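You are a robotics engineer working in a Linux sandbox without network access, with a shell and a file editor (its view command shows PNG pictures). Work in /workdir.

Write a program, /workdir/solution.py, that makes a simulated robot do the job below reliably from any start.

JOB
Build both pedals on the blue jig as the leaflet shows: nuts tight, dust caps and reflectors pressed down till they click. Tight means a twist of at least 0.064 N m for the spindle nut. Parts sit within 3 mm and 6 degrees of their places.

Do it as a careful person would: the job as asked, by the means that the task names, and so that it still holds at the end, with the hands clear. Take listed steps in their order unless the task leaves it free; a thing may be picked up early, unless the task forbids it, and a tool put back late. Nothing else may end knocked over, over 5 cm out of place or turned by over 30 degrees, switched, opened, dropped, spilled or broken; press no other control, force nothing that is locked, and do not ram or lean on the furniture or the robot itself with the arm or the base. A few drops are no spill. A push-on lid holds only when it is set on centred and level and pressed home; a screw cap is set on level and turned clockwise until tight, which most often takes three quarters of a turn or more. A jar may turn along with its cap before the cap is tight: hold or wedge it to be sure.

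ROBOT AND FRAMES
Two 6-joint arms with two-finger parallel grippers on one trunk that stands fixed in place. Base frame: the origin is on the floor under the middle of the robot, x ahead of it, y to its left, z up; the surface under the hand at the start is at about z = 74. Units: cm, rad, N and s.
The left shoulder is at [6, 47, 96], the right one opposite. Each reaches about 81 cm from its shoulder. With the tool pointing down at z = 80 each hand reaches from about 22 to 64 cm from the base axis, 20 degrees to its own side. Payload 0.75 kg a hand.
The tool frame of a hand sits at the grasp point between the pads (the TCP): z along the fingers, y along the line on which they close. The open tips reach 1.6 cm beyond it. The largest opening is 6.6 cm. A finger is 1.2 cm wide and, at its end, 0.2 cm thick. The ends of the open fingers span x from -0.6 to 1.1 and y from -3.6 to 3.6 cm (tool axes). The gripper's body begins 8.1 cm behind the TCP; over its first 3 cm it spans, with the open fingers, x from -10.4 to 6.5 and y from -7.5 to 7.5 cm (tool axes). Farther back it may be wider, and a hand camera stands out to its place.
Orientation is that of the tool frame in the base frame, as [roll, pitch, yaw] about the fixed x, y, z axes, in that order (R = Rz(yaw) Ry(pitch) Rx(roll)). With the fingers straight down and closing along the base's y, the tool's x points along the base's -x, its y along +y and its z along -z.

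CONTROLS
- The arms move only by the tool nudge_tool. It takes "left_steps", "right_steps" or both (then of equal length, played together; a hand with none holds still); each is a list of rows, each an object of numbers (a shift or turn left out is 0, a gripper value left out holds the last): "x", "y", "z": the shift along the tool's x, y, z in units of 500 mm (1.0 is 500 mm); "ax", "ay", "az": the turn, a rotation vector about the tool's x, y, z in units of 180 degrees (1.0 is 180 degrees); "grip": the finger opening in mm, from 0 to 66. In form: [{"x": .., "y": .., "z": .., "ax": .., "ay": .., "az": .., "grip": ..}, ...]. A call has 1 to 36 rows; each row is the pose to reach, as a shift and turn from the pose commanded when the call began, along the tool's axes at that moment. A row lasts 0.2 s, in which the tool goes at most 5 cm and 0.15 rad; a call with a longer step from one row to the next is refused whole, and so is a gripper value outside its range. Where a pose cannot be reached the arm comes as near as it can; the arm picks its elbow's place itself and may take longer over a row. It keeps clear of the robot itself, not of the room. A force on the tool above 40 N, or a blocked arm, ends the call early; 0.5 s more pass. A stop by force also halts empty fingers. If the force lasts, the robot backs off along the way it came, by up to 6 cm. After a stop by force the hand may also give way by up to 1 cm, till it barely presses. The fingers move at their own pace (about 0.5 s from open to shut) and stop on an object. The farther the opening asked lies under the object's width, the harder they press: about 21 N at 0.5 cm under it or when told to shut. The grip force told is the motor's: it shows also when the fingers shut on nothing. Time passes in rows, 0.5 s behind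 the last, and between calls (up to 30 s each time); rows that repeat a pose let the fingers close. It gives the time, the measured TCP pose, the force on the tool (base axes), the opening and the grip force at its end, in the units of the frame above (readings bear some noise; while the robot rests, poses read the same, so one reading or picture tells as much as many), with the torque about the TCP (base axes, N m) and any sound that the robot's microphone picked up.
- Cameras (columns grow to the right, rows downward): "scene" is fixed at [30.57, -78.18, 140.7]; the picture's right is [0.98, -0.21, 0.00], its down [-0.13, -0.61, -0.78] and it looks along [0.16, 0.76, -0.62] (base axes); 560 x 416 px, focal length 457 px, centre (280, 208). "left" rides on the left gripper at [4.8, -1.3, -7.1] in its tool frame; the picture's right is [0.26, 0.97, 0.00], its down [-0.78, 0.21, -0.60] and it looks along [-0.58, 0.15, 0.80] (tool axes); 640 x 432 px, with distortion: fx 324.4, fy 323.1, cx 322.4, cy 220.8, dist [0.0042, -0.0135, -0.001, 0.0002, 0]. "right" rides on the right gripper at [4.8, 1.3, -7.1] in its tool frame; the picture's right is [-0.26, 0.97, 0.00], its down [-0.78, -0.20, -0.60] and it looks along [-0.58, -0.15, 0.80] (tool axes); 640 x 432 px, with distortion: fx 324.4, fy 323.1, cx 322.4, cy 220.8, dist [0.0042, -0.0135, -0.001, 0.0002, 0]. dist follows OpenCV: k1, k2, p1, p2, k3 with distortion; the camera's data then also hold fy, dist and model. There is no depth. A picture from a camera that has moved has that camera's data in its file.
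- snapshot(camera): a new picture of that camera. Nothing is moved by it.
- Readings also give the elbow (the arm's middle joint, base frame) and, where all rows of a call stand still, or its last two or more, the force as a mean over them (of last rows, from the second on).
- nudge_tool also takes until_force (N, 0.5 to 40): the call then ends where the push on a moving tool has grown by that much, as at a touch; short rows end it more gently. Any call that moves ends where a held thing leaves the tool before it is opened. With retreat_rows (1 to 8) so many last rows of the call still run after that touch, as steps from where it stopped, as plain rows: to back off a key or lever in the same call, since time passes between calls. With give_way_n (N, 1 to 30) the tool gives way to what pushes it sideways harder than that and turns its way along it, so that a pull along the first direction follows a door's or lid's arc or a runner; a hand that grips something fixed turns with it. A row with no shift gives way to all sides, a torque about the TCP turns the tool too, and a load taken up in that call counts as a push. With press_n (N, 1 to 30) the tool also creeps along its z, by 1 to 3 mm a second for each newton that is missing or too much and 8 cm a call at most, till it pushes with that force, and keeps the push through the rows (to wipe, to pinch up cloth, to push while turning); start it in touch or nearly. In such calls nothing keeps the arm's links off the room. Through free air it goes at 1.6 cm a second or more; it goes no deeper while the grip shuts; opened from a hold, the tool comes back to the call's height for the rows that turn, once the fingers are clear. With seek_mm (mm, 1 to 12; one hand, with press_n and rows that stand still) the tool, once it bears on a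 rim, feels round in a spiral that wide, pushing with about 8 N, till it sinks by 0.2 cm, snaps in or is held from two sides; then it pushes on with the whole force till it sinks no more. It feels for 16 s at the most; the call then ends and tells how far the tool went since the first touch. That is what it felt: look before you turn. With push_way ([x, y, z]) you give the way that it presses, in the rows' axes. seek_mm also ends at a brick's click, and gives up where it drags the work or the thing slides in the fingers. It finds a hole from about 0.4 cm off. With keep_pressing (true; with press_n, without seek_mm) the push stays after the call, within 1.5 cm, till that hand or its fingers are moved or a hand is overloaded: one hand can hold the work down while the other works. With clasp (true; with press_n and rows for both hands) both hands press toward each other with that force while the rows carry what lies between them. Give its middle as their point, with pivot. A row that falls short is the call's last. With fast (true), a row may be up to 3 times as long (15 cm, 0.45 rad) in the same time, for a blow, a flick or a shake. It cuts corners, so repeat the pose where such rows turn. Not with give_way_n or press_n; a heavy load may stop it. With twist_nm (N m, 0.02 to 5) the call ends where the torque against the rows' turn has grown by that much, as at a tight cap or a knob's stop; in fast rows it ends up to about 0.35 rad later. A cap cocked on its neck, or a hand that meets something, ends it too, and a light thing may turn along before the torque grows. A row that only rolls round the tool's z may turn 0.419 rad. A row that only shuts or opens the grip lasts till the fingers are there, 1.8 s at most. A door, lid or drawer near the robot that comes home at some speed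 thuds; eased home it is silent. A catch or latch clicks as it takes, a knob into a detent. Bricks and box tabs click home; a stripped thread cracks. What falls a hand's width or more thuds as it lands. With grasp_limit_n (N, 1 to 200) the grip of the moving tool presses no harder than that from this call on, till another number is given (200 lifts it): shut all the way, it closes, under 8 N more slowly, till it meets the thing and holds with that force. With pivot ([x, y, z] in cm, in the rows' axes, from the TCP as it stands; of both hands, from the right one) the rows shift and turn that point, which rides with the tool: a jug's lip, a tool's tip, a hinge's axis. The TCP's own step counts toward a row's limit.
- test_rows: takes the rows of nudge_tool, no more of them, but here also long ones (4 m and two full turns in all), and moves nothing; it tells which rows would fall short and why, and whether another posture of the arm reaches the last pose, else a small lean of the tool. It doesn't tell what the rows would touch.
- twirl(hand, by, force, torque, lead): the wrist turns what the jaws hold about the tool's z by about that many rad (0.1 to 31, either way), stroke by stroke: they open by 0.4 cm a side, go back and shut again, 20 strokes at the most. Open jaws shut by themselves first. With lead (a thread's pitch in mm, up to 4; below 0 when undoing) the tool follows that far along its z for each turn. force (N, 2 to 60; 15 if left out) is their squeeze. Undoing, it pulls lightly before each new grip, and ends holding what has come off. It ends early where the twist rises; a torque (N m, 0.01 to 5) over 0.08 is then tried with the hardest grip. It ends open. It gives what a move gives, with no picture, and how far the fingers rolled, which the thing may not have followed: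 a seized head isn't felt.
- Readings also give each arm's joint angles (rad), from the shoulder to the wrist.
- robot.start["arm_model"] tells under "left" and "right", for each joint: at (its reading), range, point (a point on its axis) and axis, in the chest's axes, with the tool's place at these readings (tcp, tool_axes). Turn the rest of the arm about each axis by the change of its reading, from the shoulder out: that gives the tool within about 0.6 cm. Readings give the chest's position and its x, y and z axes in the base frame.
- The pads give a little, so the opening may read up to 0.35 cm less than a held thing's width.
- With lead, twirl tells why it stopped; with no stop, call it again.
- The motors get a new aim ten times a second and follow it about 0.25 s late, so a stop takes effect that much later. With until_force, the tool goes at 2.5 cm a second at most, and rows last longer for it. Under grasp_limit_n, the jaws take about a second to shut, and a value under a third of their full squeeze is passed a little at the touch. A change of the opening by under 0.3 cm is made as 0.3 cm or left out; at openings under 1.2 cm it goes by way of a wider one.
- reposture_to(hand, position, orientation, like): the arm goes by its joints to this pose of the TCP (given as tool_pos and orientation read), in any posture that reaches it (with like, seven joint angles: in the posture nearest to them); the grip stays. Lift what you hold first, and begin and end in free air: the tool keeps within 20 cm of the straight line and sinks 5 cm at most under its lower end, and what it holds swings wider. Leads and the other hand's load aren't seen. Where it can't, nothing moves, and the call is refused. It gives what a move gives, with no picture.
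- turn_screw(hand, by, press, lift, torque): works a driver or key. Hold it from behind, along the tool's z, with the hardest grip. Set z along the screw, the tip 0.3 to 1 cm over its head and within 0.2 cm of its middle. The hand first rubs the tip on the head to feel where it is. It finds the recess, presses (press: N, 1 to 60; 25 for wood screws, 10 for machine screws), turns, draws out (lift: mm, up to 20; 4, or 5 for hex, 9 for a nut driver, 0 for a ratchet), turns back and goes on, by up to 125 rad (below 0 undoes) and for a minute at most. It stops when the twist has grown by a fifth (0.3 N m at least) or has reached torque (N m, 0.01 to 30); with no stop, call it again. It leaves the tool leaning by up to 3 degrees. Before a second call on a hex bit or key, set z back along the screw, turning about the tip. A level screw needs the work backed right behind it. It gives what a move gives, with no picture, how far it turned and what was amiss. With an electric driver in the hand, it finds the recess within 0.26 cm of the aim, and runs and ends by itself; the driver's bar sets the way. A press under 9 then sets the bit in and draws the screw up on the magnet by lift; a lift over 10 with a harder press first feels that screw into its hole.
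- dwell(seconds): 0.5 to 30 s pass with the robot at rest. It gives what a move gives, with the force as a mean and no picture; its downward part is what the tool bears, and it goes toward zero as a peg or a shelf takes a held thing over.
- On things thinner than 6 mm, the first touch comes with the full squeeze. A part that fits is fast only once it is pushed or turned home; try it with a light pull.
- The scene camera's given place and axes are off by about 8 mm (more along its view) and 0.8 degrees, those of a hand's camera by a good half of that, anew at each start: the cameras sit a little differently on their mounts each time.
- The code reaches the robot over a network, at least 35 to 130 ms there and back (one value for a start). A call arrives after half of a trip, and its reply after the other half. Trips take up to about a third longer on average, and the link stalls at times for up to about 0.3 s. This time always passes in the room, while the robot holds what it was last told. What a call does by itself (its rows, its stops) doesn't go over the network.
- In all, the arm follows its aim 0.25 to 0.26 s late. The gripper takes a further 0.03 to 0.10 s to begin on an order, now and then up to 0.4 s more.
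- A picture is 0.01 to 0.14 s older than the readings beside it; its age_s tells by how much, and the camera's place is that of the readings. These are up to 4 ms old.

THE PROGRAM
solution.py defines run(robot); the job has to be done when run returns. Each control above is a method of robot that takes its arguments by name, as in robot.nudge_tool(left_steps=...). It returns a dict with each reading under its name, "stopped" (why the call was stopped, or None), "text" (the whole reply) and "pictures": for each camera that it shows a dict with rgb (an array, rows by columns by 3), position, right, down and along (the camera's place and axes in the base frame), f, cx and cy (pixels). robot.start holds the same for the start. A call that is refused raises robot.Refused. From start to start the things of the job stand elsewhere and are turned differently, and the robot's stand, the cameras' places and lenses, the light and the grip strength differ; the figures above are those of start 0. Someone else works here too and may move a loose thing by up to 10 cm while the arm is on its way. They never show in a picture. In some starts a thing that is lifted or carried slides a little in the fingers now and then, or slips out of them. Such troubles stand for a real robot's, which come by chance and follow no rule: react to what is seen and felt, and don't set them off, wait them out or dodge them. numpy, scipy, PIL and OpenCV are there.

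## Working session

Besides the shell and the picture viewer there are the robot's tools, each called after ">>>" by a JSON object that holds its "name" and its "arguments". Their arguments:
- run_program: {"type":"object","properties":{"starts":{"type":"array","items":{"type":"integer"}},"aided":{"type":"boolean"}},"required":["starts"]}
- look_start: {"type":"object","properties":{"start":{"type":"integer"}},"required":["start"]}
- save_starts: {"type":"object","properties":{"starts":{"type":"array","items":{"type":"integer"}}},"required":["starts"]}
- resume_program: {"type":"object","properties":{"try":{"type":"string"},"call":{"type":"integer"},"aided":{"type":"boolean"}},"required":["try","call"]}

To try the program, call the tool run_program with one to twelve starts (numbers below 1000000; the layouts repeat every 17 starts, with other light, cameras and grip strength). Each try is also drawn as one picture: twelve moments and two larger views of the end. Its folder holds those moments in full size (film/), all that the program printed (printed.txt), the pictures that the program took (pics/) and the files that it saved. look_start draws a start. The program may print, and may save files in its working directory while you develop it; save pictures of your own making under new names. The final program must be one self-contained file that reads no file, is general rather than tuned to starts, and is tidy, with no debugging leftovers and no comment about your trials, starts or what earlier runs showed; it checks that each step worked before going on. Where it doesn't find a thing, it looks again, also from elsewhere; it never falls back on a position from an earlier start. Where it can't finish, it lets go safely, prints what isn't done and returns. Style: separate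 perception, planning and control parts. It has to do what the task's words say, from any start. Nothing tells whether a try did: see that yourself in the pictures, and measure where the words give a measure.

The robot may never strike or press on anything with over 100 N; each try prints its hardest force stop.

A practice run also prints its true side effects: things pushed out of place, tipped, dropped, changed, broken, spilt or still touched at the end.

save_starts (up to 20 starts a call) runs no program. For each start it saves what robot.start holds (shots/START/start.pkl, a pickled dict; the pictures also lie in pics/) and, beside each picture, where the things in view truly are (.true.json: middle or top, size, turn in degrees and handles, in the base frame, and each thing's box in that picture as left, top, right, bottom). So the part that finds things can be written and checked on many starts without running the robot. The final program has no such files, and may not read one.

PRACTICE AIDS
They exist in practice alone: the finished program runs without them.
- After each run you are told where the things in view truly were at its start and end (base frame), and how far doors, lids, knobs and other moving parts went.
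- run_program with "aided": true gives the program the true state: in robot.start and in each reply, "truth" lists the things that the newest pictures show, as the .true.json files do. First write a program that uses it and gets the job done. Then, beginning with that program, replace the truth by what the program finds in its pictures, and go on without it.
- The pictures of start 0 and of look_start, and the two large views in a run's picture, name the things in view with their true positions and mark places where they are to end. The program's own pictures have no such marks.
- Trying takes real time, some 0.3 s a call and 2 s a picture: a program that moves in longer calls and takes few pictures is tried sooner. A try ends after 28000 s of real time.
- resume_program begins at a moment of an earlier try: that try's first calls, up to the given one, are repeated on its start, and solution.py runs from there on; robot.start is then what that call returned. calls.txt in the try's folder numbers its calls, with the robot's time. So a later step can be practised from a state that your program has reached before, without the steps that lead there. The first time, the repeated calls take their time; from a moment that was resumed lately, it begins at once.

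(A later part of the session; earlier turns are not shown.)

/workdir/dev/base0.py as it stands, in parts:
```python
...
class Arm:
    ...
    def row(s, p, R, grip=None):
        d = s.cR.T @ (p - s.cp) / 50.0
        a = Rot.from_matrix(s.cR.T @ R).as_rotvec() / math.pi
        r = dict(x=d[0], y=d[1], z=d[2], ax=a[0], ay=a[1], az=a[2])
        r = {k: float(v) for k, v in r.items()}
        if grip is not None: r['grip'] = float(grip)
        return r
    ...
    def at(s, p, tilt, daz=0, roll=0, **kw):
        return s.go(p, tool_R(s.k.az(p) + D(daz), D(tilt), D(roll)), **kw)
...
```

View /workdir/tmp/a.png

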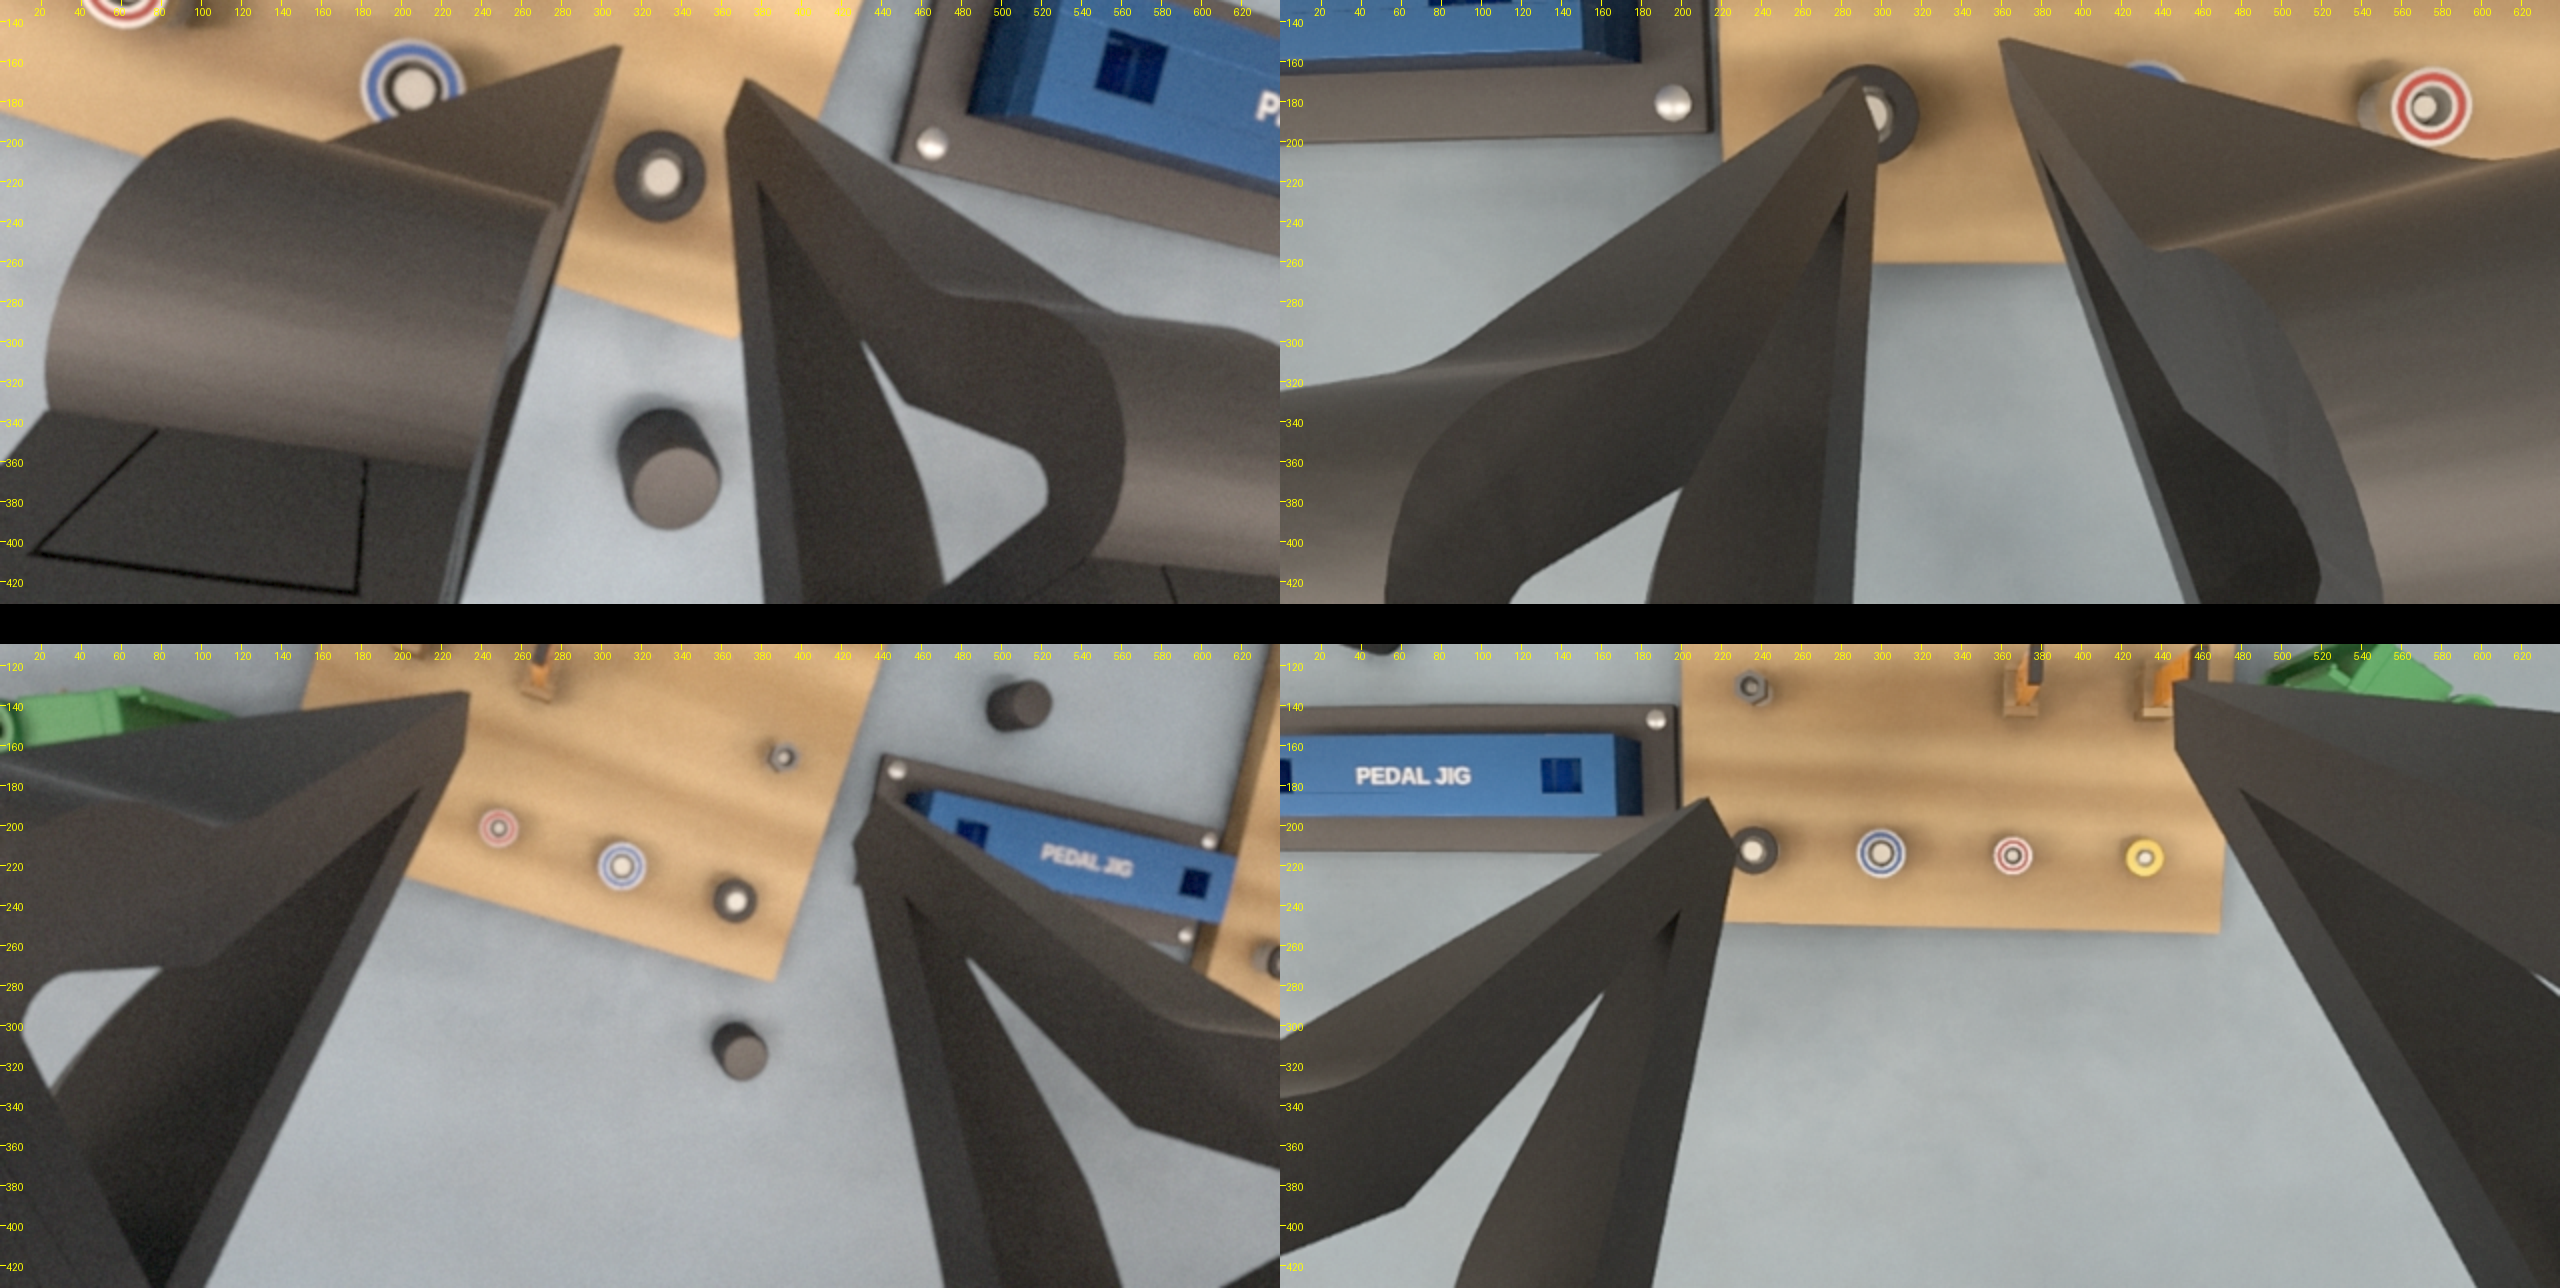

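```bash
mkdir -p /workdir/src; cd /workdir/src; cat > p0_head.py <<'E'
"""Builds two platform pedals on the blue jig, in the order of the leaflet.

Perception fits solid models of the things to the edges in the pictures and keeps their poses,
with the errors of arms and cameras, in one Kalman filter. Planning picks grasps that the arms
reach without touching anything else. Control brings the soft arms to those poses.
Lengths are in cm, angles in rad, forces in N.
"""
import itertools
import math

import cv2
import numpy as np
from scipy.spatial import ConvexHull
from scipy.spatial.transform import Rotation

# ======================================================================================
# Geometry
# ======================================================================================

DEG = math.pi / 180
EX, EY, EZ = np.eye(3)


def turn(vector):
    """The rotation matrix of a rotation vector."""
    return cv2.Rodrigues(np.asarray(vector, float))[0]


def turn_vector(matrix):
    return Rotation.from_matrix(matrix).as_rotvec()


def rx(angle):
    return turn(EX * angle)


def ry(angle):
    return turn(EY * angle)


def rz(angle):
    return turn(EZ * angle)


def pose(position=(0, 0, 0), axes=None):
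    result = np.eye(4)
    result[:3, 3] = position
    if axes is not None:
        result[:3, :3] = axes
    return result


def inverse(frame):
    return pose(-frame[:3, :3].T @ frame[:3, 3], frame[:3, :3].T)


def apply(frame, points):
    return np.asarray(points, float) @ frame[:3, :3].T + frame[:3, 3]


def shifted(frame, shift):
    return pose(frame[:3, 3] + shift, frame[:3, :3])


def skew(v):
    return np.array([[0, -v[2], v[1]], [v[2], 0, -v[0]], [-v[1], v[0], 0]])


def unit(v):
    return v / np.maximum(np.linalg.norm(v, axis=-1, keepdims=True), 1e-12)


def wrap(angle, period=2 * math.pi):
    return (angle + period / 2) % period - period / 2


def angle_between(a, b):
    return math.acos(np.clip(unit(a) @ unit(b), -1, 1))


def twist_about(point, axes=np.eye(3)):
    """Maps a shift of a point and a turn about it, both along axes, to a twist about the origin."""
    return np.block([[axes, skew(point) @ axes], [np.zeros((3, 3)), axes]])


E
cat > p1_shape.py <<'E'
# ======================================================================================
# Perception: solid models
# ======================================================================================

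COLOURS = dict(
    table=(135, 148, 158), wood=(205, 160, 105), jig=(35, 85, 150), socket=(10, 30, 70),
    plate=(62, 56, 55), screw=(205, 198, 190), green=(40, 115, 55), bore=(18, 58, 28),
    orange=(215, 120, 25), black=(42, 40, 40), finger=(44, 40, 38), steel=(165, 158, 150),
    white=(212, 200, 182), blue=(55, 80, 150), red=(190, 55, 50), brass=(185, 140, 30),
    nut=(100, 96, 94), hole=(60, 54, 48))
COLOUR_ID = {name: k for k, name in enumerate(COLOURS)}
CREASED = [COLOUR_ID['green'], COLOUR_ID['jig']]


def colour_features(rgb):
    """Log brightness and two log colour ratios: their steps hardly depend on the light."""
    mix = np.array([[0.2, 0.2, 0.2], [0.71, -0.71, 0], [0.41, 0.41, -0.82]], np.float32)
    return np.log(np.asarray(rgb, np.float32) + 35) @ mix.T


NOMINAL = colour_features(list(COLOURS.values()))


def box(x, y, z, colour):
    """A solid from its three ranges; a single number stands for a range about zero."""
    ranges = [r if np.ndim(r) else (-r, r) for r in (x, y, z)]
    return np.array(list(itertools.product(*ranges)), float), colour


def cylinder(radius, z, colour, at=(0, 0), sides=24):
    """An upright cylinder, or with two radii a cone."""
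    angles = (np.arange(sides) + 0.5) * 2 * math.pi / sides
    rims = [np.column_stack([at[0] + r * np.cos(angles), at[1] + r * np.sin(angles), np.full(sides, h)])
            for r, h in zip(np.broadcast_to(radius, 2), z)]
    return np.vstack(rims), colour


def bands(height, *rings):
    """A flat ring whose faces show (radius, colour) bands from the outside in."""
    return [cylinder(r, (-0.003 * k, height + 0.003 * k), c) for k, (r, c) in enumerate(rings)]


class Shape:
    """A rigid thing made of coloured convex solids. Only the first `outlined` of them give edges."""

    def __init__(self, solids, outlined=None):
        self.points = np.vstack([points for points, _ in solids])
        self.colours = np.array([COLOUR_ID[colour] for _, colour in solids])
        self.centres = np.array([(p.min(0) + p.max(0)) / 2 for p, _ in solids])
        self.radii = np.array([np.linalg.norm(p - c, axis=1).max() for (p, _), c in zip(solids, self.centres)])
        self.planes, ends, sides, owners, first = [], [], [], [], 0
        for k, (points, _) in enumerate(solids):
            hull = ConvexHull(points)
            self.planes.append(np.unique(hull.equations.round(6), axis=0))
            for f, corner in np.ndindex(hull.neighbors.shape):
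                g = hull.neighbors[f, corner]
                normals = hull.equations[[f, g], :3]
                if f < g and normals[0] @ normals[1] < 0.9999 and (outlined is None or k < outlined):
                    ends.append(first + np.delete(hull.simplices[f], corner))
                    sides.append(normals)
                    owners.append(k)
            first += len(points)
        self.ends = np.array(ends, int).reshape(-1, 2)
        self.sides = np.array(sides).reshape(-1, 2, 3)
        self.owners = np.array(owners, int)
        self.sharp = np.sum(self.sides[:, 0] * self.sides[:, 1], axis=1) < 0.7

    def visible_edges(self, eye):
        """The outlines and sharp edges that face the eye."""
        facing = np.einsum('ijk,ik->ij', self.sides, eye - self.points[self.ends[:, 0]]) > 0
        return np.flatnonzero((facing[:, 0] != facing[:, 1]) | (self.sharp & facing.all(1)))

    def cast(self, eye, rays):
        """Distance, solid and face where each unit ray from the eye first hits."""
        depth, solid, face = np.full(len(rays), np.inf), np.zeros(len(rays), int), np.zeros(len(rays), int)
        offsets = self.centres - eye
        along = rays @ offsets.T
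        near = (np.sum(offsets ** 2, axis=1) - along ** 2 < self.radii ** 2) & (along > -self.radii)
        for k in np.flatnonzero(near.any(0)):
            which, planes = np.flatnonzero(near[:, k]), self.planes[k]
            slope = rays[which] @ planes[:, :3].T
            slope[slope == 0] = 1e-12
            reach = -(planes[:, :3] @ eye + planes[:, 3]) / slope
            entries = np.where(slope < 0, reach, -np.inf)
            entry = entries.max(1)
            hit = (entry < np.where(slope > 0, reach, np.inf).min(1)) & (entry > 0) & (entry < depth[which])
            depth[which[hit]], solid[which[hit]], face[which[hit]] = entry[hit], k, entries.argmax(1)[hit]
        return depth, solid, face

    def distance(self, points, limit=3.0):
        """How far each point lies outside the shape: a lower bound, good up to limit."""
        result = np.full(len(points), limit)
        near = np.linalg.norm(points[:, None] - self.centres, axis=2) < self.radii + limit
        for k in np.flatnonzero(near.any(0)):
            which, planes = near[:, k], self.planes[k]
            outside = (points[which] @ planes[:, :3].T + planes[:, 3]).max(1)
            result[which] = np.minimum(result[which], outside)
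        return result


E
cat > p3_filter.py <<'E'
# ======================================================================================
# Perception: the filter of poses
# ======================================================================================

class Belief:
    """The joint covariance of all uncertain poses and errors; each member owns some of its rows."""

    def __init__(self):
        self.cov = np.zeros((0, 0))
        self.members = []

    def add(self, member, sigmas):
        first = len(self.cov)
        self.cov = np.pad(self.cov, (0, len(sigmas)))
        rows = slice(first, len(self.cov))
        self.cov[rows, rows] = np.diag(np.square(sigmas))
        self.members.append(member)
        return rows

    def zero(self):
        return np.zeros(len(self.cov))

    def commit(self, delta, information):
        for member in self.members:
            member.correct(delta[member.rows])
        cov = np.linalg.solve(np.eye(len(delta)) + self.cov @ information, self.cov)
        self.cov = (cov + cov.T) / 2


def spread(shift, angle):
    """Six standard deviations from a shift and a turn in degrees, each one number or three."""
    return np.concatenate([np.broadcast_to(shift, 3), np.broadcast_to(angle, 3) * DEG])


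class Frame:
    """An uncertain pose in a parent frame, or in the base frame."""

    def __init__(self, belief, parent, local, sigmas):
        self.belief, self.parent, self.local = belief, parent, local
        self.rows = belief.add(self, sigmas)

    def corrected(self, delta):
        return pose(self.local[:3, 3] + delta[:3], turn(delta[3:]) @ self.local[:3, :3])

    def correct(self, delta):
        self.local = self.corrected(delta)

    def placed(self, delta):
        """The pose in the base frame under a change of the belief, and its twist per row."""
        above, jacobian = self.parent.placed(delta) if self.parent else (np.eye(4), np.zeros((6, len(delta))))
        result = above @ self.corrected(delta[self.rows])
        jacobian[:, self.rows] += twist_about(result[:3, 3], above[:3, :3])
        return result, jacobian

    @property
    def pose(self):
        return self.parent.pose @ self.local if self.parent else self.local

    @property
    def position(self):
        return self.pose[:3, 3]

    @property
    def axis(self):
        return self.pose[:3, 2]

    def loosen(self, sigmas, axes=None):
        """Adds doubt along the parent's axes, or along other axes of the base frame."""
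        above = self.parent.pose[:3, :3] if self.parent else np.eye(3)
        change = np.kron(np.eye(2), np.eye(3) if axes is None else above.T @ axes)
        self.belief.cov[self.rows, self.rows] += change @ np.diag(np.square(sigmas)) @ change.T

    def reset(self, parent, local, sigmas, axes=None):
        """Forgets what was known and starts from a new pose."""
        self.parent, self.local = parent, local
        self.belief.cov[self.rows] = 0
        self.belief.cov[:, self.rows] = 0
        self.loosen(sigmas, axes)

    def attach(self, parent):
        """Keeps the pose and what is known of it, but moves with another parent from now on."""
        zero, cov = self.belief.zero(), self.belief.cov
        own, jacobian = self.placed(zero)
        above, carried = parent.placed(zero) if parent else (np.eye(4), 0)
        change = np.eye(len(zero))
        change[self.rows] = np.linalg.solve(twist_about(own[:3, 3], above[:3, :3]), jacobian - carried)
        self.belief.cov = change @ cov @ change.T
        self.parent, self.local = parent, inverse(above) @ own


class Thing(Frame):
    """A frame with a shape that the cameras can see."""

    def __init__(self, belief, name, shape, parent, local, sigmas):
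        super().__init__(belief, parent, local, sigmas)
        self.name, self.shape = name, shape


E
cat > p4_view.py <<'E'
# ======================================================================================
# Perception: fitting the models to a picture
# ======================================================================================

class Outline:
    """Points along the edges that a thing should show, with the colour step expected across each."""

    def __init__(self, thing, points, normals, steps, creases):
        self.thing, self.points, self.normals, self.steps, self.creases = thing, points, normals, steps, creases
        self.targets = self.strengths = self.residuals = np.zeros(len(points))

    def support(self):
        """The share of the outline that the picture bears out."""
        weights = np.where(self.creases, 0.3, 1.0)
        found = np.minimum(2 * self.strengths, 1) * (np.abs(self.residuals) < 1.5)
        return float(weights @ found / (weights.sum() + 3))


class View:
    """One picture, the frame of the camera that took it and the things that may show in it."""

    def __init__(self, picture, camera, things):
        self.rgb, self.camera, self.things, self.belief = picture['rgb'], camera, things, camera.belief
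        self.focal = np.array([picture['f'], picture.get('fy', picture['f'])])
        self.centre = np.array([picture['cx'], picture['cy']])
        self.dist = np.array(picture.get('dist', np.zeros(5)), float)
        self.size = np.array(self.rgb.shape[1::-1])
        self.features = colour_features(self.rgb)
        self.slopes = {}

    def _distort(self, flat):
        k1, k2, p1, p2, k3 = self.dist
        x, y = flat[..., 0], flat[..., 1]
        r2 = np.minimum(x * x + y * y, 2.5)
        tangent = np.stack([2 * p1 * x * y + p2 * (r2 + 2 * x * x), p1 * (r2 + 2 * y * y) + 2 * p2 * x * y], -1)
        return flat * (1 + r2 * (k1 + r2 * (k2 + r2 * k3)))[..., None] + tangent

    def project(self, local):
        """Pixels of points given in the camera's frame."""
        return self._distort(local[..., :2] / np.maximum(local[..., 2:], 0.5)) * self.focal + self.centre

    def rays(self, pixels):
        """Unit rays in the camera's frame through pixels."""
        seen = flat = (pixels - self.centre) / self.focal
        for _ in range(2):
            flat = flat + seen - self._distort(flat)
        return unit(np.concatenate([flat, np.ones_like(flat[..., :1])], -1))

    def pixels(self, points):
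        """Pixels of points given in the base frame."""
        return self.project(apply(inverse(self.camera.pose), points))

    def inside(self, pixels, margin=3):
        return np.all((pixels > margin) & (pixels < self.size - 1 - margin), axis=-1)

    def on_level(self, pixels, height):
        """Where the rays through pixels meet a level plane."""
        camera = self.camera.pose
        rays = self.rays(np.asarray(pixels, float)) @ camera[:3, :3].T
        return camera[:3, 3] + rays * ((height - camera[2, 3]) / np.minimum(rays[..., 2:], -1e-3))

    def cast(self, pixels, delta):
        """Depth, thing (-1 for none), solid, face and colour that the models show at pixels."""
        rays, camera = self.rays(pixels), self.camera.placed(delta)[0]
        depth, hits = np.full(len(rays), np.inf), np.full((4, len(rays)), -1)
        hits[3] = COLOUR_ID['table']
        for k, thing in enumerate(self.things):
            eye = inverse(thing.placed(delta)[0]) @ camera
            reach, solid, face = thing.shape.cast(eye[:3, 3], rays @ eye[:3, :3].T)
            nearer = reach < depth
            depth[nearer] = reach[nearer]
            hits[:, nearer] = np.stack([np.full(len(rays), k), solid, face, thing.shape.colours[solid]])[:, nearer]
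        return (depth, *hits)

    def _edge_points(self, thing, camera, delta, spacing):
        """Evenly spaced points on a thing's edges within the picture, with their solids and normals."""
        shape, local = thing.shape, inverse(camera) @ thing.placed(delta)[0]
        edges = shape.visible_edges(inverse(local)[:3, 3])
        ends = shape.points[shape.ends[edges]]
        lengths = np.linalg.norm(np.diff(self.project(apply(local, ends)), axis=1)[:, 0], axis=1).clip(1e-6, 900)
        total = np.concatenate([[0], np.cumsum(lengths)])
        marks = np.arange(spacing / 2, total[-1], spacing)
        edge = np.searchsorted(total, marks) - 1
        share = ((marks - total[edge]) / lengths[edge])[:, None]
        points = ends[edge, 0] * (1 - share) + ends[edge, 1] * share
        seen = apply(local, points)
        pixels = self.project(seen)
        tangents = unit(self.project(apply(local, points + 0.01 * unit(ends[edge, 1] - ends[edge, 0]))) - pixels)
        keep = self.inside(pixels) & (seen[:, 2] > 2)
        return [a[keep] for a in (points, pixels, tangents[:, ::-1] * [1, -1], np.linalg.norm(seen, axis=1),
                                  shape.owners[edges[edge]])]

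    def outlines(self, things, delta, spacing=3.0):
        """The outlines of things as the camera should see them, without their hidden stretches."""
        camera = self.camera.placed(delta)[0]
        parts = [self._edge_points(thing, camera, delta, spacing) for thing in things]
        points, pixels, normals, depths, solids = map(np.concatenate, zip(*parts))
        owners = np.repeat([self.things.index(thing) for thing in things], [len(part[0]) for part in parts])
        probes = pixels + np.array([-0.5, 0.5, -1.6, 1.6])[:, None, None] * normals
        reach, thing, solid, face, colour = (a.reshape(4, -1) for a in self.cast(probes.reshape(-1, 2), delta))
        own = ((thing == owners) & (solid == solids) & (np.abs(reach - depths) < 0.03 * depths))[:2]
        covered = (reach[:2] < depths - 0.03 * depths).any(0)
        crease = colour[2] == colour[3]
        broken = (np.abs(np.minimum(reach[0], 999) - np.minimum(reach[1], 999)) > 0.3) | (own.all(0) & (face[0] != face[1]))
        usable = own.any(0) & ~covered & (colour[:2] == colour[2:]).all(0)
        usable &= ~crease | (broken & np.isin(colour[2], CREASED))
        outward = np.where(own[0], 1.0, -1.0)[:, None]
        steps = np.where(crease[:, None], [0.2, 0, 0], (NOMINAL[colour[3]] - NOMINAL[colour[2]]) * outward)
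        chosen = [(one, usable & (owners == self.things.index(one))) for one in things]
        return [Outline(one, points[k], (normals * outward)[k], steps[k], crease[k]) for one, k in chosen if k.sum() >= 5]

    def _slopes(self, scale):
        """Colour steps to the right and downward, blurred to a scale."""
        if scale not in self.slopes:
            blurred = cv2.GaussianBlur(self.features, (0, 0), scale) * (2.5 * math.hypot(scale, 1.2) / 8)
            self.slopes[scale] = [cv2.Sobel(blurred, -1, 1, 0), cv2.Sobel(blurred, -1, 0, 1)]
        return self.slopes[scale]

    def _response(self, outline, pixels, scale):
        """How well the colour steps at pixels (points by trials by 2) match those of the outline."""
        where = np.ascontiguousarray(pixels, np.float32)
        right, down = (cv2.remap(s, where, None, cv2.INTER_LINEAR) for s in self._slopes(scale))
        normals, size = outline.normals[:, None, None].astype(np.float32), np.linalg.norm(outline.steps, axis=1)[:, None]
        across = right * normals[..., 0] + down * normals[..., 1]
        along = np.einsum('ijk,ik->ij', across, (outline.steps / size).astype(np.float32))
        along = np.where(outline.creases[:, None], np.abs(along), np.maximum(along, 0))
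        purity = along ** 2 / (np.sum(right ** 2 + down ** 2, axis=2) + 4e-4)
        return along, np.minimum(along / (0.6 * size), 1) * purity

    def _motion(self, outline, delta):
        """The outline's pixels, their change with a twist of the thing, and that twist per row."""
        (camera, carried), (place, jacobian) = self.camera.placed(delta), outline.thing.placed(delta)
        points = apply(place, outline.points)
        x, y, z = (local := apply(inverse(camera), points)).T
        slope = np.array([[1 / z, 0 * z, -x / z ** 2], [0 * z, 1 / z, -y / z ** 2]]).transpose(2, 0, 1)
        slope = slope * self.focal[:, None] @ camera[:3, :3].T
        return self.project(local), np.concatenate([slope, np.cross(points[:, None], slope)], 2), jacobian - carried

    def _match(self, outline, delta, reach):
        """Looks along each normal for the nearest edge of the right colours."""
        pixels = self._motion(outline, delta)[0]
        offsets = np.arange(-reach - 1, reach + 1.1, 0.5)
        along, score = self._response(outline, pixels[:, None] + offsets[:, None] * outline.normals[:, None], 0.8)
        peaks = (along[:, 2:-2] >= along[:, 1:-3]) & (along[:, 2:-2] > along[:, 3:-1])
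        best = np.argmax(score[:, 2:-2] * peaks * np.exp(-(offsets[2:-2] / reach) ** 2), axis=1) + 2
        rows = np.arange(len(best))
        before, peak, after = (along[rows, best + k] for k in (-2, 0, 2))
        fine = np.clip((before - after) / np.minimum(2 * (before - 2 * peak + after), -1e-6), -0.5, 0.5)
        outline.targets = np.sum(pixels * outline.normals, axis=1) + offsets[best] + fine
        outline.strengths = score[rows, best] * peaks[rows, best - 2]

    def _step(self, outlines, delta, tolerance):
        """One robust Gauss-Newton step; each outline may lie a little in- or outside its true edge."""
        information, pull = np.zeros_like(self.belief.cov), np.zeros_like(delta)
        for outline in outlines:
            pixels, motion, twist = self._motion(outline, delta)
            outline.residuals = outline.targets - np.sum(pixels * outline.normals, axis=1)
            weights = outline.strengths * np.where(outline.creases, 0.4, 1) / (1 + (outline.residuals / tolerance) ** 2) ** 2
            weights = weights / (0.6 ** 2 * (1 + weights.sum() / 40))
            rows = np.column_stack([np.einsum('ij,ijk->ik', outline.normals, motion), outline.residuals, np.ones(len(weights))])
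            sums = rows.T @ (rows * weights[:, None])
            sums = sums[:7, :7] - np.outer(sums[:7, 7], sums[7, :7]) / (sums[7, 7] + 1 / 0.4 ** 2)
            information += twist.T @ sums[:6, :6] @ twist
            pull += twist.T @ sums[:6, 6]
        cov = self.belief.cov
        return np.linalg.solve(np.eye(len(delta)) + cov @ information, cov @ (pull + information @ delta)), information

    def _search(self, outlines, rng):
        """Tries many poses that the belief allows, from coarse to fine, and returns the best."""
        zero = self.belief.zero()
        values, vectors = np.linalg.eigh(self.belief.cov)
        root = vectors * np.sqrt(np.maximum(values, 0))
        every = max(1, sum(len(o.points) for o in outlines) // 200)
        few = [Outline(o.thing, *(a[::every] for a in (o.points, o.normals, o.steps, o.creases))) for o in outlines]
        starts, motions = zip(*[(p, m @ (t @ root)) for p, m, t in (self._motion(o, zero) for o in few)])
        stacked = np.concatenate(motions).reshape(-1, len(zero))
        _, sizes, modes = np.linalg.svd(stacked / math.sqrt(len(stacked) / 2), full_matrices=False)
        modes, sizes = modes[:7], sizes[:7]
        best, width = np.zeros((1, len(sizes))), 1.4 * sizes[0]
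        while width > 1.5:
            scale = float(2 ** np.clip(round(math.log2(width / 4)), 0, 3))
            trials = best[rng.integers(len(best), size=700)]
            trials[1:] += rng.normal(size=(699, len(sizes))) * np.minimum(width / np.maximum(sizes, 1e-6), 1.2)
            score = -0.003 * np.sum(trials ** 2, axis=1) * sum(len(o.points) for o in few)
            for outline, start, motion in zip(few, starts, motions):
                pixels = start[:, None] + (motion @ modes.T @ trials.T).transpose(0, 2, 1)
                score += np.where(outline.creases, 0.3, 1) @ self._response(outline, pixels, scale)[1]
            best, width = trials[np.argsort(-score)[:8]], width / 2.2
        return root @ modes.T @ best[0]

    def match(self, things, seed=0):
        """The change of the belief that fits things best, its information and the fitted outlines."""
        delta, information = self.belief.zero(), np.zeros_like(self.belief.cov)
        outlines = self.outlines(things, delta) if things else []
        if outlines:
            delta = self._search(outlines, np.random.default_rng(seed))
            for passes in (((7, 4.0), (5, 2.5)), ((4, 1.8), (3, 1.3), (2, 1.0))):
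                outlines = self.outlines(things, delta)
                for reach, tolerance in passes:
                    for outline in outlines:
                        self._match(outline, delta, reach)
                    for _ in range(2):
                        delta, information = self._step(outlines, delta, tolerance)
        return delta, information, outlines

    def fit(self, things, least=0.45):
        """Fits things together and, if the picture bears them out, takes the fit into the belief."""
        delta, information, self.fitted = self.match(things)
        counts = [len(outline.points) for outline in self.fitted]
        support = np.dot(counts, [outline.support() for outline in self.fitted]) / max(sum(counts), 1)
        if support >= least:
            self.belief.commit(delta, information)
        return support


E
```

```text
(no output)
```

```bash
cd /workdir; cat > dev/lib.py <<'E'
import sys, pickle, json, glob, time
for _f in sorted(glob.glob('/workdir/src/p*.py')): exec(compile(open(_f).read(), _f, 'exec'))
np.set_printoptions(suppress=True, precision=3, linewidth=200)
def given(pic): return pose(pic['position'], Rotation.from_matrix(np.column_stack([pic['right'], pic['down'], pic['along']])).as_matrix())
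def shots_of(run):
    L = pickle.load(open(f'/workdir/runs/{run}/log.pkl', 'rb'))
    return [dict(e, pic=e['pictures'][e['side']]) for e in L if 'p' in e]
def overlay(view, outlines=None, delta=None, scale=2, crop=None, wire=()):
    delta = view.belief.zero() if delta is None else delta
    im = cv2.resize(((view.rgb / 255.) ** 0.75 * 255).astype(np.uint8), None, fx=scale, fy=scale, interpolation=cv2.INTER_CUBIC)
    for t in wire:
        cam = view.camera.placed(delta)[0]; loc = inverse(cam) @ t.placed(delta)[0]
        for e in t.shape.visible_edges(inverse(loc)[:3, 3]):
            P = apply(loc, t.shape.points[t.shape.ends[e]]); P = P[0] + np.linspace(0, 1, 12)[:, None] * (P[1] - P[0]); P = P[P[:, 2] > 1]
            if len(P) > 1: cv2.polylines(im, [(((view.project(P) + .5) * scale - .5).clip(-9000, 9000) * 16).astype(np.int32)], False, (0, 255, 255), 1, cv2.LINE_AA, 4)
    for o in outlines or []:
        px = view._motion(o, delta)[0]
        for p, s, r in zip(px, o.strengths, o.residuals):
            c = (0, 255, 0) if s > .25 and abs(r) < .7 else (255, 255, 0) if s > .25 and abs(r) < 1.5 else (255, 0, 255) if s > .25 else (255, 0, 0)
            cv2.circle(im, tuple((((p + .5) * scale - .5) * 16).astype(int).tolist()), 16, c, -1, cv2.LINE_AA, 4)
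    if crop: x, y, w, h = crop; im = im[y * scale:(y + h) * scale, x * scale:(x + w) * scale]
    return im
def sheet(ims, cols, out='/workdir/tmp/a.png', labels=None):
    h, w = max(i.shape[0] for i in ims), max(i.shape[1] for i in ims)
    W = np.zeros((h * ((len(ims) + cols - 1) // cols), w * cols, 3), np.uint8)
    for j, im in enumerate(ims):
        im = np.ascontiguousarray(im)
        if labels: cv2.putText(im, str(labels[j]), (4, 14), cv2.FONT_HERSHEY_SIMPLEX, .45, (255, 255, 0), 1, cv2.LINE_AA)
        W[j // cols * h:j // cols * h + im.shape[0], j % cols * w:j % cols * w + im.shape[1]] = im
    cv2.imwrite(out, W[..., ::-1])
E
cat > dev/f1.py <<'E'
exec(open('/workdir/dev/lib.py').read())
S = shots_of('009_start7')
from scipy.optimize import least_squares
he = {}
for e in S: he[e['side']] = inverse(pose(e['p'], e['R'])) @ given(e['pic'])
for k in he: print(k, he[k][:3, 3], turn_vector(he[k][:3, :3]))
b = Belief(); cam = Frame(b, None, he['left'], spread(0, 0)); v = View(S[0]['pic'], cam, [])
obs = [(0, -1, 2.03, (311, 153)), (0, 1, 2.03, (372, 169)), (1, 1, 2.03, (362, 194)), (0, -1, 6.59, (233, 133)), (1, -1, 6.59, (231, 162)), (0, 1, 6.59, (438, 186)), (1, 1, 6.59, (425, 210))]
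def res(x):
    T = inverse(shifted(he['left'], x[:3]))
    return np.concatenate([v.project(apply(T, [x[3] * (1 - 2 * k), s * g / 2, 1.6])) - px for k, s, g, px in obs])
r = least_squares(res, [0, 0, 0, .5]); print(r.x, r.fun)
T = shifted(he['left'], r.x[:3])
def on_y(px, y):
    d = T[:3, :3] @ v.rays(np.array(px, float)); return T[:3, 3] + d * (y - T[1, 3]) / d[1]
print('far inner', on_y((472, 430), 3.295), on_y((430, 229), 3.295), on_y((426, 229), 3.295), on_y((102, 430), -3.295), on_y((382, 430), 1.015))
print('near inner', on_y((555, 350), 3.295), on_y((600, 365), 3.295), on_y((108, 268), -3.295))
# near outer edge: intersect the planes of two sightings
def plane(p0, p1, s, g):
    d = v.rays(np.array([p0, p1], float)) @ T[:3, :3].T; n = np.cross(*d); c = T[:3, 3] - [0, s * g / 2, 0]
    return np.r_[n * [1, s, 1], -n @ c]
Ps = np.array([plane((231, 133), (20, 163), -1, 6.59), plane((307, 152), (165, 199), -1, 2.03), plane((440, 186), (585, 292), 1, 6.59), plane((374, 169), (555, 283), 1, 2.03)])
for z in (1.6, 0, -2, -3): print(z, np.linalg.lstsq(Ps[:, :2], -Ps[:, 2] * z - Ps[:, 3], rcond=None)[:2])
E
python dev/f1.py
```

```text
left [ 4.852 -1.343 -7.093] [-0.543 -0.421  1.269]
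right [ 4.859  1.324 -7.002] [-0.446 -0.584  1.759]
[-0.158 -0.341 -0.452  0.487] [-1.865  0.213  0.243 -0.782  0.224 -0.22   0.451  2.171 -0.426  2.22   0.801 -1.995  0.691 -2.022]
far inner [-1.918  3.295 -4.719] [-0.698  3.295  0.694] [-0.87   3.295  0.906] [-0.603 -3.295 -5.815] [-1.409  1.015 -5.106]
near inner [ 0.881  3.295 -4.527] [ 1.398  3.295 -5.079] [ 1.701 -3.295 -5.055]
1.6 (array([0.427, 0.21 ]), array([0.001]))
0 (array([0.655, 1.04 ]), array([0.007]))
-2 (array([0.94 , 2.078]), array([0.026]))
-3 (array([1.083, 2.597]), array([0.04]))
```

```bash
cd /workdir; cat > dev/geo.py <<'E'
exec(open('/workdir/dev/lib.py').read())
G = dict(u0=-3.3, u1=18.7, v0=-12.0, v1=12.0, pu=15.2, pv=3.0, pr=1.9, pz=0.3, r_seal=1.08, r_in=1.03, r_out=0.8, r_wash=0.8,
         b_in1=0.9, b_in2=0.69, b_in3=0.56, b_out1=0.66, b_out2=0.52, b_out3=0.4, h_wash=0.4, h_seal=0.6, r_nut=0.75, h_nut=0.38,
         pl_x=3.3, pl_y=11.5, pl_z=0.4, bl_x=1.8, bl_y=9.7, bl_z=2.2, so=0.9, so_y=7.0, sc_x=2.4, sc_y=10.6, sc_r=0.45, jx=53.8, jy=0.0,
         xt0=-0.49, xt1=0.49, tt=0.2, xb0=-1.4, xb1=1.08, tb=2.6, xbi=1.08, rf_x=0.25, rf_y=0.7, rf_t=5.6, rf_h=6.2)
try: G.update(json.load(open('/workdir/dev/geo.json')))
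except Exception: pass
def moved(solids, p, R=np.eye(3)): return [(P @ R.T + p, c) for P, c in solids]
def tray_solids(g, s):
    out = [box((g['u0'], g['u1']), sorted((s * g['v0'], s * g['v1'])), (-1.4, 0), 'wood')]
    out += moved(bands(.3, (g['r_seal'], 'black')), [0, -8.7 * s, .9])
    out += moved(bands(.5, (g['r_in'], 'steel'), (g['b_in1'], 'blue'), (g['b_in2'], 'steel'), (g['b_in3'], 'hole')), [0, -2.9 * s, .9])
    out += moved(bands(.5, (g['r_out'], 'steel'), (g['b_out1'], 'red'), (g['b_out2'], 'steel'), (g['b_out3'], 'hole')), [0, 2.9 * s, .9])
    out += moved(bands(.2, (g['r_wash'], 'brass'), (g['h_wash'], 'steel')), [0, 8.7 * s, .9])
    out += moved([cylinder(g['r_nut'], (0, .6), 'nut', sides=6)], [7.2, -8.7 * s, .9], rz(30 * DEG))
    out += [cylinder(g['pr'], (0, g['pz']), 'white', (g['pu'], g['pv'] * s))]
    for v in (3.1, 8.9): out += moved([box(g['rf_y'], g['rf_x'], (1.0, g['rf_t']), 'orange'), box(g['rf_y'], g['rf_x'], (g['rf_t'], g['rf_h']), 'black')], [7.2, v * s, 0])
    n = len(out)
    out += [cylinder(.6, (0, .9), 'steel', at) for at in ((0, -8.7 * s), (0, -2.9 * s), (0, 2.9 * s), (0, 8.7 * s), (7.2, -8.7 * s))]
    out += [cylinder(.6, (0, 12.6), 'steel', (15.2, -8.7 * s)), cylinder(.5, (0, 2.2), 'white', (g['pu'], g['pv'] * s))]
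    return out, n
def jig_solids(g):
    out = [box(g['pl_x'], g['pl_y'], (0, g['pl_z']), 'plate'), box(g['bl_x'], g['bl_y'], (g['pl_z'], g['bl_z']), 'jig')]
    for s in (-1, 1):
        out.append(box(g['so'], (s * g['so_y'] - g['so'], s * g['so_y'] + g['so']), (1, g['bl_z'] + .003), 'socket'))
        out += [cylinder(g['sc_r'], (0.1, g['pl_z'] + .05), 'screw', (t * g['sc_x'], s * g['sc_y']), 12) for t in (-1, 1)]
    return moved(out, [g['jx'], g['jy'], 0]), None
def finger_solids(g, s):
    tip = [(x, y, 1.6) for x in (g['xt0'], g['xt1']) for y in (0, g['tt'])]
    base = [(g['xb0'], 0, -3), (g['xb0'], g['tb'], -3), (g['xbi'], 0, -3), (g['xb1'], g['tb'], -3)]
    root = [(-1.3, 0, -2.6), (1.2, 0, -2.6), (-1.3, 2.6, -2.6), (1.3, 2.9, -2.6), (2.0, 0, -3.6), (2.1, 3.4, -3.4), (2.0, 0, -8), (2.1, 4, -8), (-2.1, 0, -8), (-2.1, 4, -8), (0, 4.4, -4)]
    return [(np.array(P, float) * [1, s, 1], 'finger') for P in (tip + base, root)], 1
def tray_pose(truth, s):
    names = {'dust seal': (0, -8.7), 'inner bearing': (0, -2.9), 'outer bearing': (0, 2.9), 'spindle washer': (0, 8.7), 'pedal spindle': (15.2, -8.7)}
    A, B = [], []
    for t in truth:
        if t['name'] in names and t['centre'][1] * s > 0: A.append(np.array(names[t['name']]) * [1, s]); B.append(t['centre'][:2])
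    A, B = np.array(A), np.array(B); a, b = A - A.mean(0), B - B.mean(0)
    R = rz(math.atan2(np.sum(a[:, 0] * b[:, 1] - a[:, 1] * b[:, 0]), np.sum(a * b)))
    return pose(np.r_[B.mean(0) - R[:2, :2] @ A.mean(0), 75.4], R)
def locate(shape, points):
    A, B = shape.points[shape.ends[:, 0]], shape.points[shape.ends[:, 1]]; d = B - A
    t = np.einsum('ijk,jk->ij', points[:, None] - A, d) / np.sum(d * d, 1)
    e = np.argmin(np.linalg.norm(A + t.clip(0, 1)[..., None] * d - points[:, None], axis=2), 1)
    return shape.ends[e], t[np.arange(len(e)), e][:, None]
def param_rows(view, o, delta, build, g, names):
    """residuals, weights, d/d(belief), d/d(params)"""
    px, motion, twist = view._motion(o, delta); M = np.einsum('ij,ijk->ik', o.normals, motion)
    ends, t = locate(o.thing.shape, o.points); R = o.thing.placed(delta)[0][:3, :3]; P0 = o.thing.shape.points
    J = np.zeros((len(px), len(names)))
    for k, n in enumerate(names):
        key = (id(build), n)
        if key not in CACHE: CACHE[key] = (np.vstack([p for p, _ in build(dict(g, **{n: g[n] + 1e-3}))[0]]) - P0) / 1e-3
        dP = CACHE[key]
        J[:, k] = np.sum(M[:, :3] * ((dP[ends[:, 0]] * (1 - t) + dP[ends[:, 1]] * t) @ R.T), 1)
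    r = o.targets - np.sum(px * o.normals, 1)
    return r, M @ twist, J
CACHE = {}
E
cat > dev/f2.py <<'E'
exec(open('/workdir/dev/geo.py').read())
S = shots_of('009_start7'); truth = json.load(open('shots/7/pics/000_scene.true.json'))['things']
builds = dict(tl=lambda g: tray_solids(g, 1), tr=lambda g: tray_solids(g, -1), jig=jig_solids, fa=lambda g: finger_solids(g, -1), fb=lambda g: finger_solids(g, 1))
def scene(e, shapes, HE, cam0=None, sig=None):
    b = Belief(); T = pose(e['p'], e['R'])
    he = inverse(T) @ given(e['pic']) if HE.get(e['side']) is None else HE[e['side']]
    tool = Frame(b, None, T if cam0 is None else cam0 @ inverse(he), spread(1.0, 3) if sig is None else sig)
    cam = Frame(b, tool, he, spread(.3, .4) if HE.get(e['side']) is None else spread(.02, .05))
    th = [Thing(b, 'tl', shapes['tl'], None, tray_pose(truth, 1), spread(0, 0)), Thing(b, 'tr', shapes['tr'], None, tray_pose(truth, -1), spread(0, 0)), Thing(b, 'jig', shapes['jig'], None, pose([0, 0, 74]), spread(0, 0))]
    th += [Thing(b, n, shapes[n], tool, pose([0, s * e['gap'] / 2, 0]), spread(0, 0)) for n, s in (('fa', -1), ('fb', 1))]
    return View(e['pic'], cam, th), tool, th
if __name__ == '__main__':
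    shapes = {k: Shape(*f(G)) for k, f in builds.items()}
    ims = []
    for k in map(int, sys.argv[1:]):
        e = S[k]; v, tool, th = scene(e, shapes, {})
        t0 = time.time(); s1 = v.fit(th[3:], 0); o1 = v.fitted; s2 = v.fit(th[:3], 0)
        print(k, s1, s2, time.time() - t0, tool.position - e['p'], turn_vector(tool.pose[:3, :3] @ e['R'].T) / DEG)
        ims.append(overlay(v, o1 + v.fitted, scale=1, wire=th[3:]))
    sheet(ims, 2)
E
python dev/f2.py 0 2 6 11 25 35
```

```text
0 0.7838293452344897 0.4583341270929624 0.33217883110046387 [ 0.729  0.799 -0.509] [-5.335  1.518  0.382]
2 0.6093292670895697 0.5991711559532796 0.3250539302825928 [-0.012 -0.563 -0.56 ] [-2.961 -0.238  0.949]
6 0.7760061458068189 0.43584848779702007 0.30812716484069824 [-0.175 -0.849 -0.054] [ 1.878 -0.138  2.855]
11 0.6295197976421029 0.49333040956890273 0.31301236152648926 [-0.264 -0.614 -1.151] [0.032 0.976 1.148]
25 0.627393085499982 0.5504158305950835 0.31128692626953125 [ 0.421  0.621 -0.598] [-4.655  0.392  6.529]
35 0.8136105774666617 0.5004513094096482 0.33719325065612793 [ 0.102 -0.132 -0.985] [-4.887  0.103  5.942]
```

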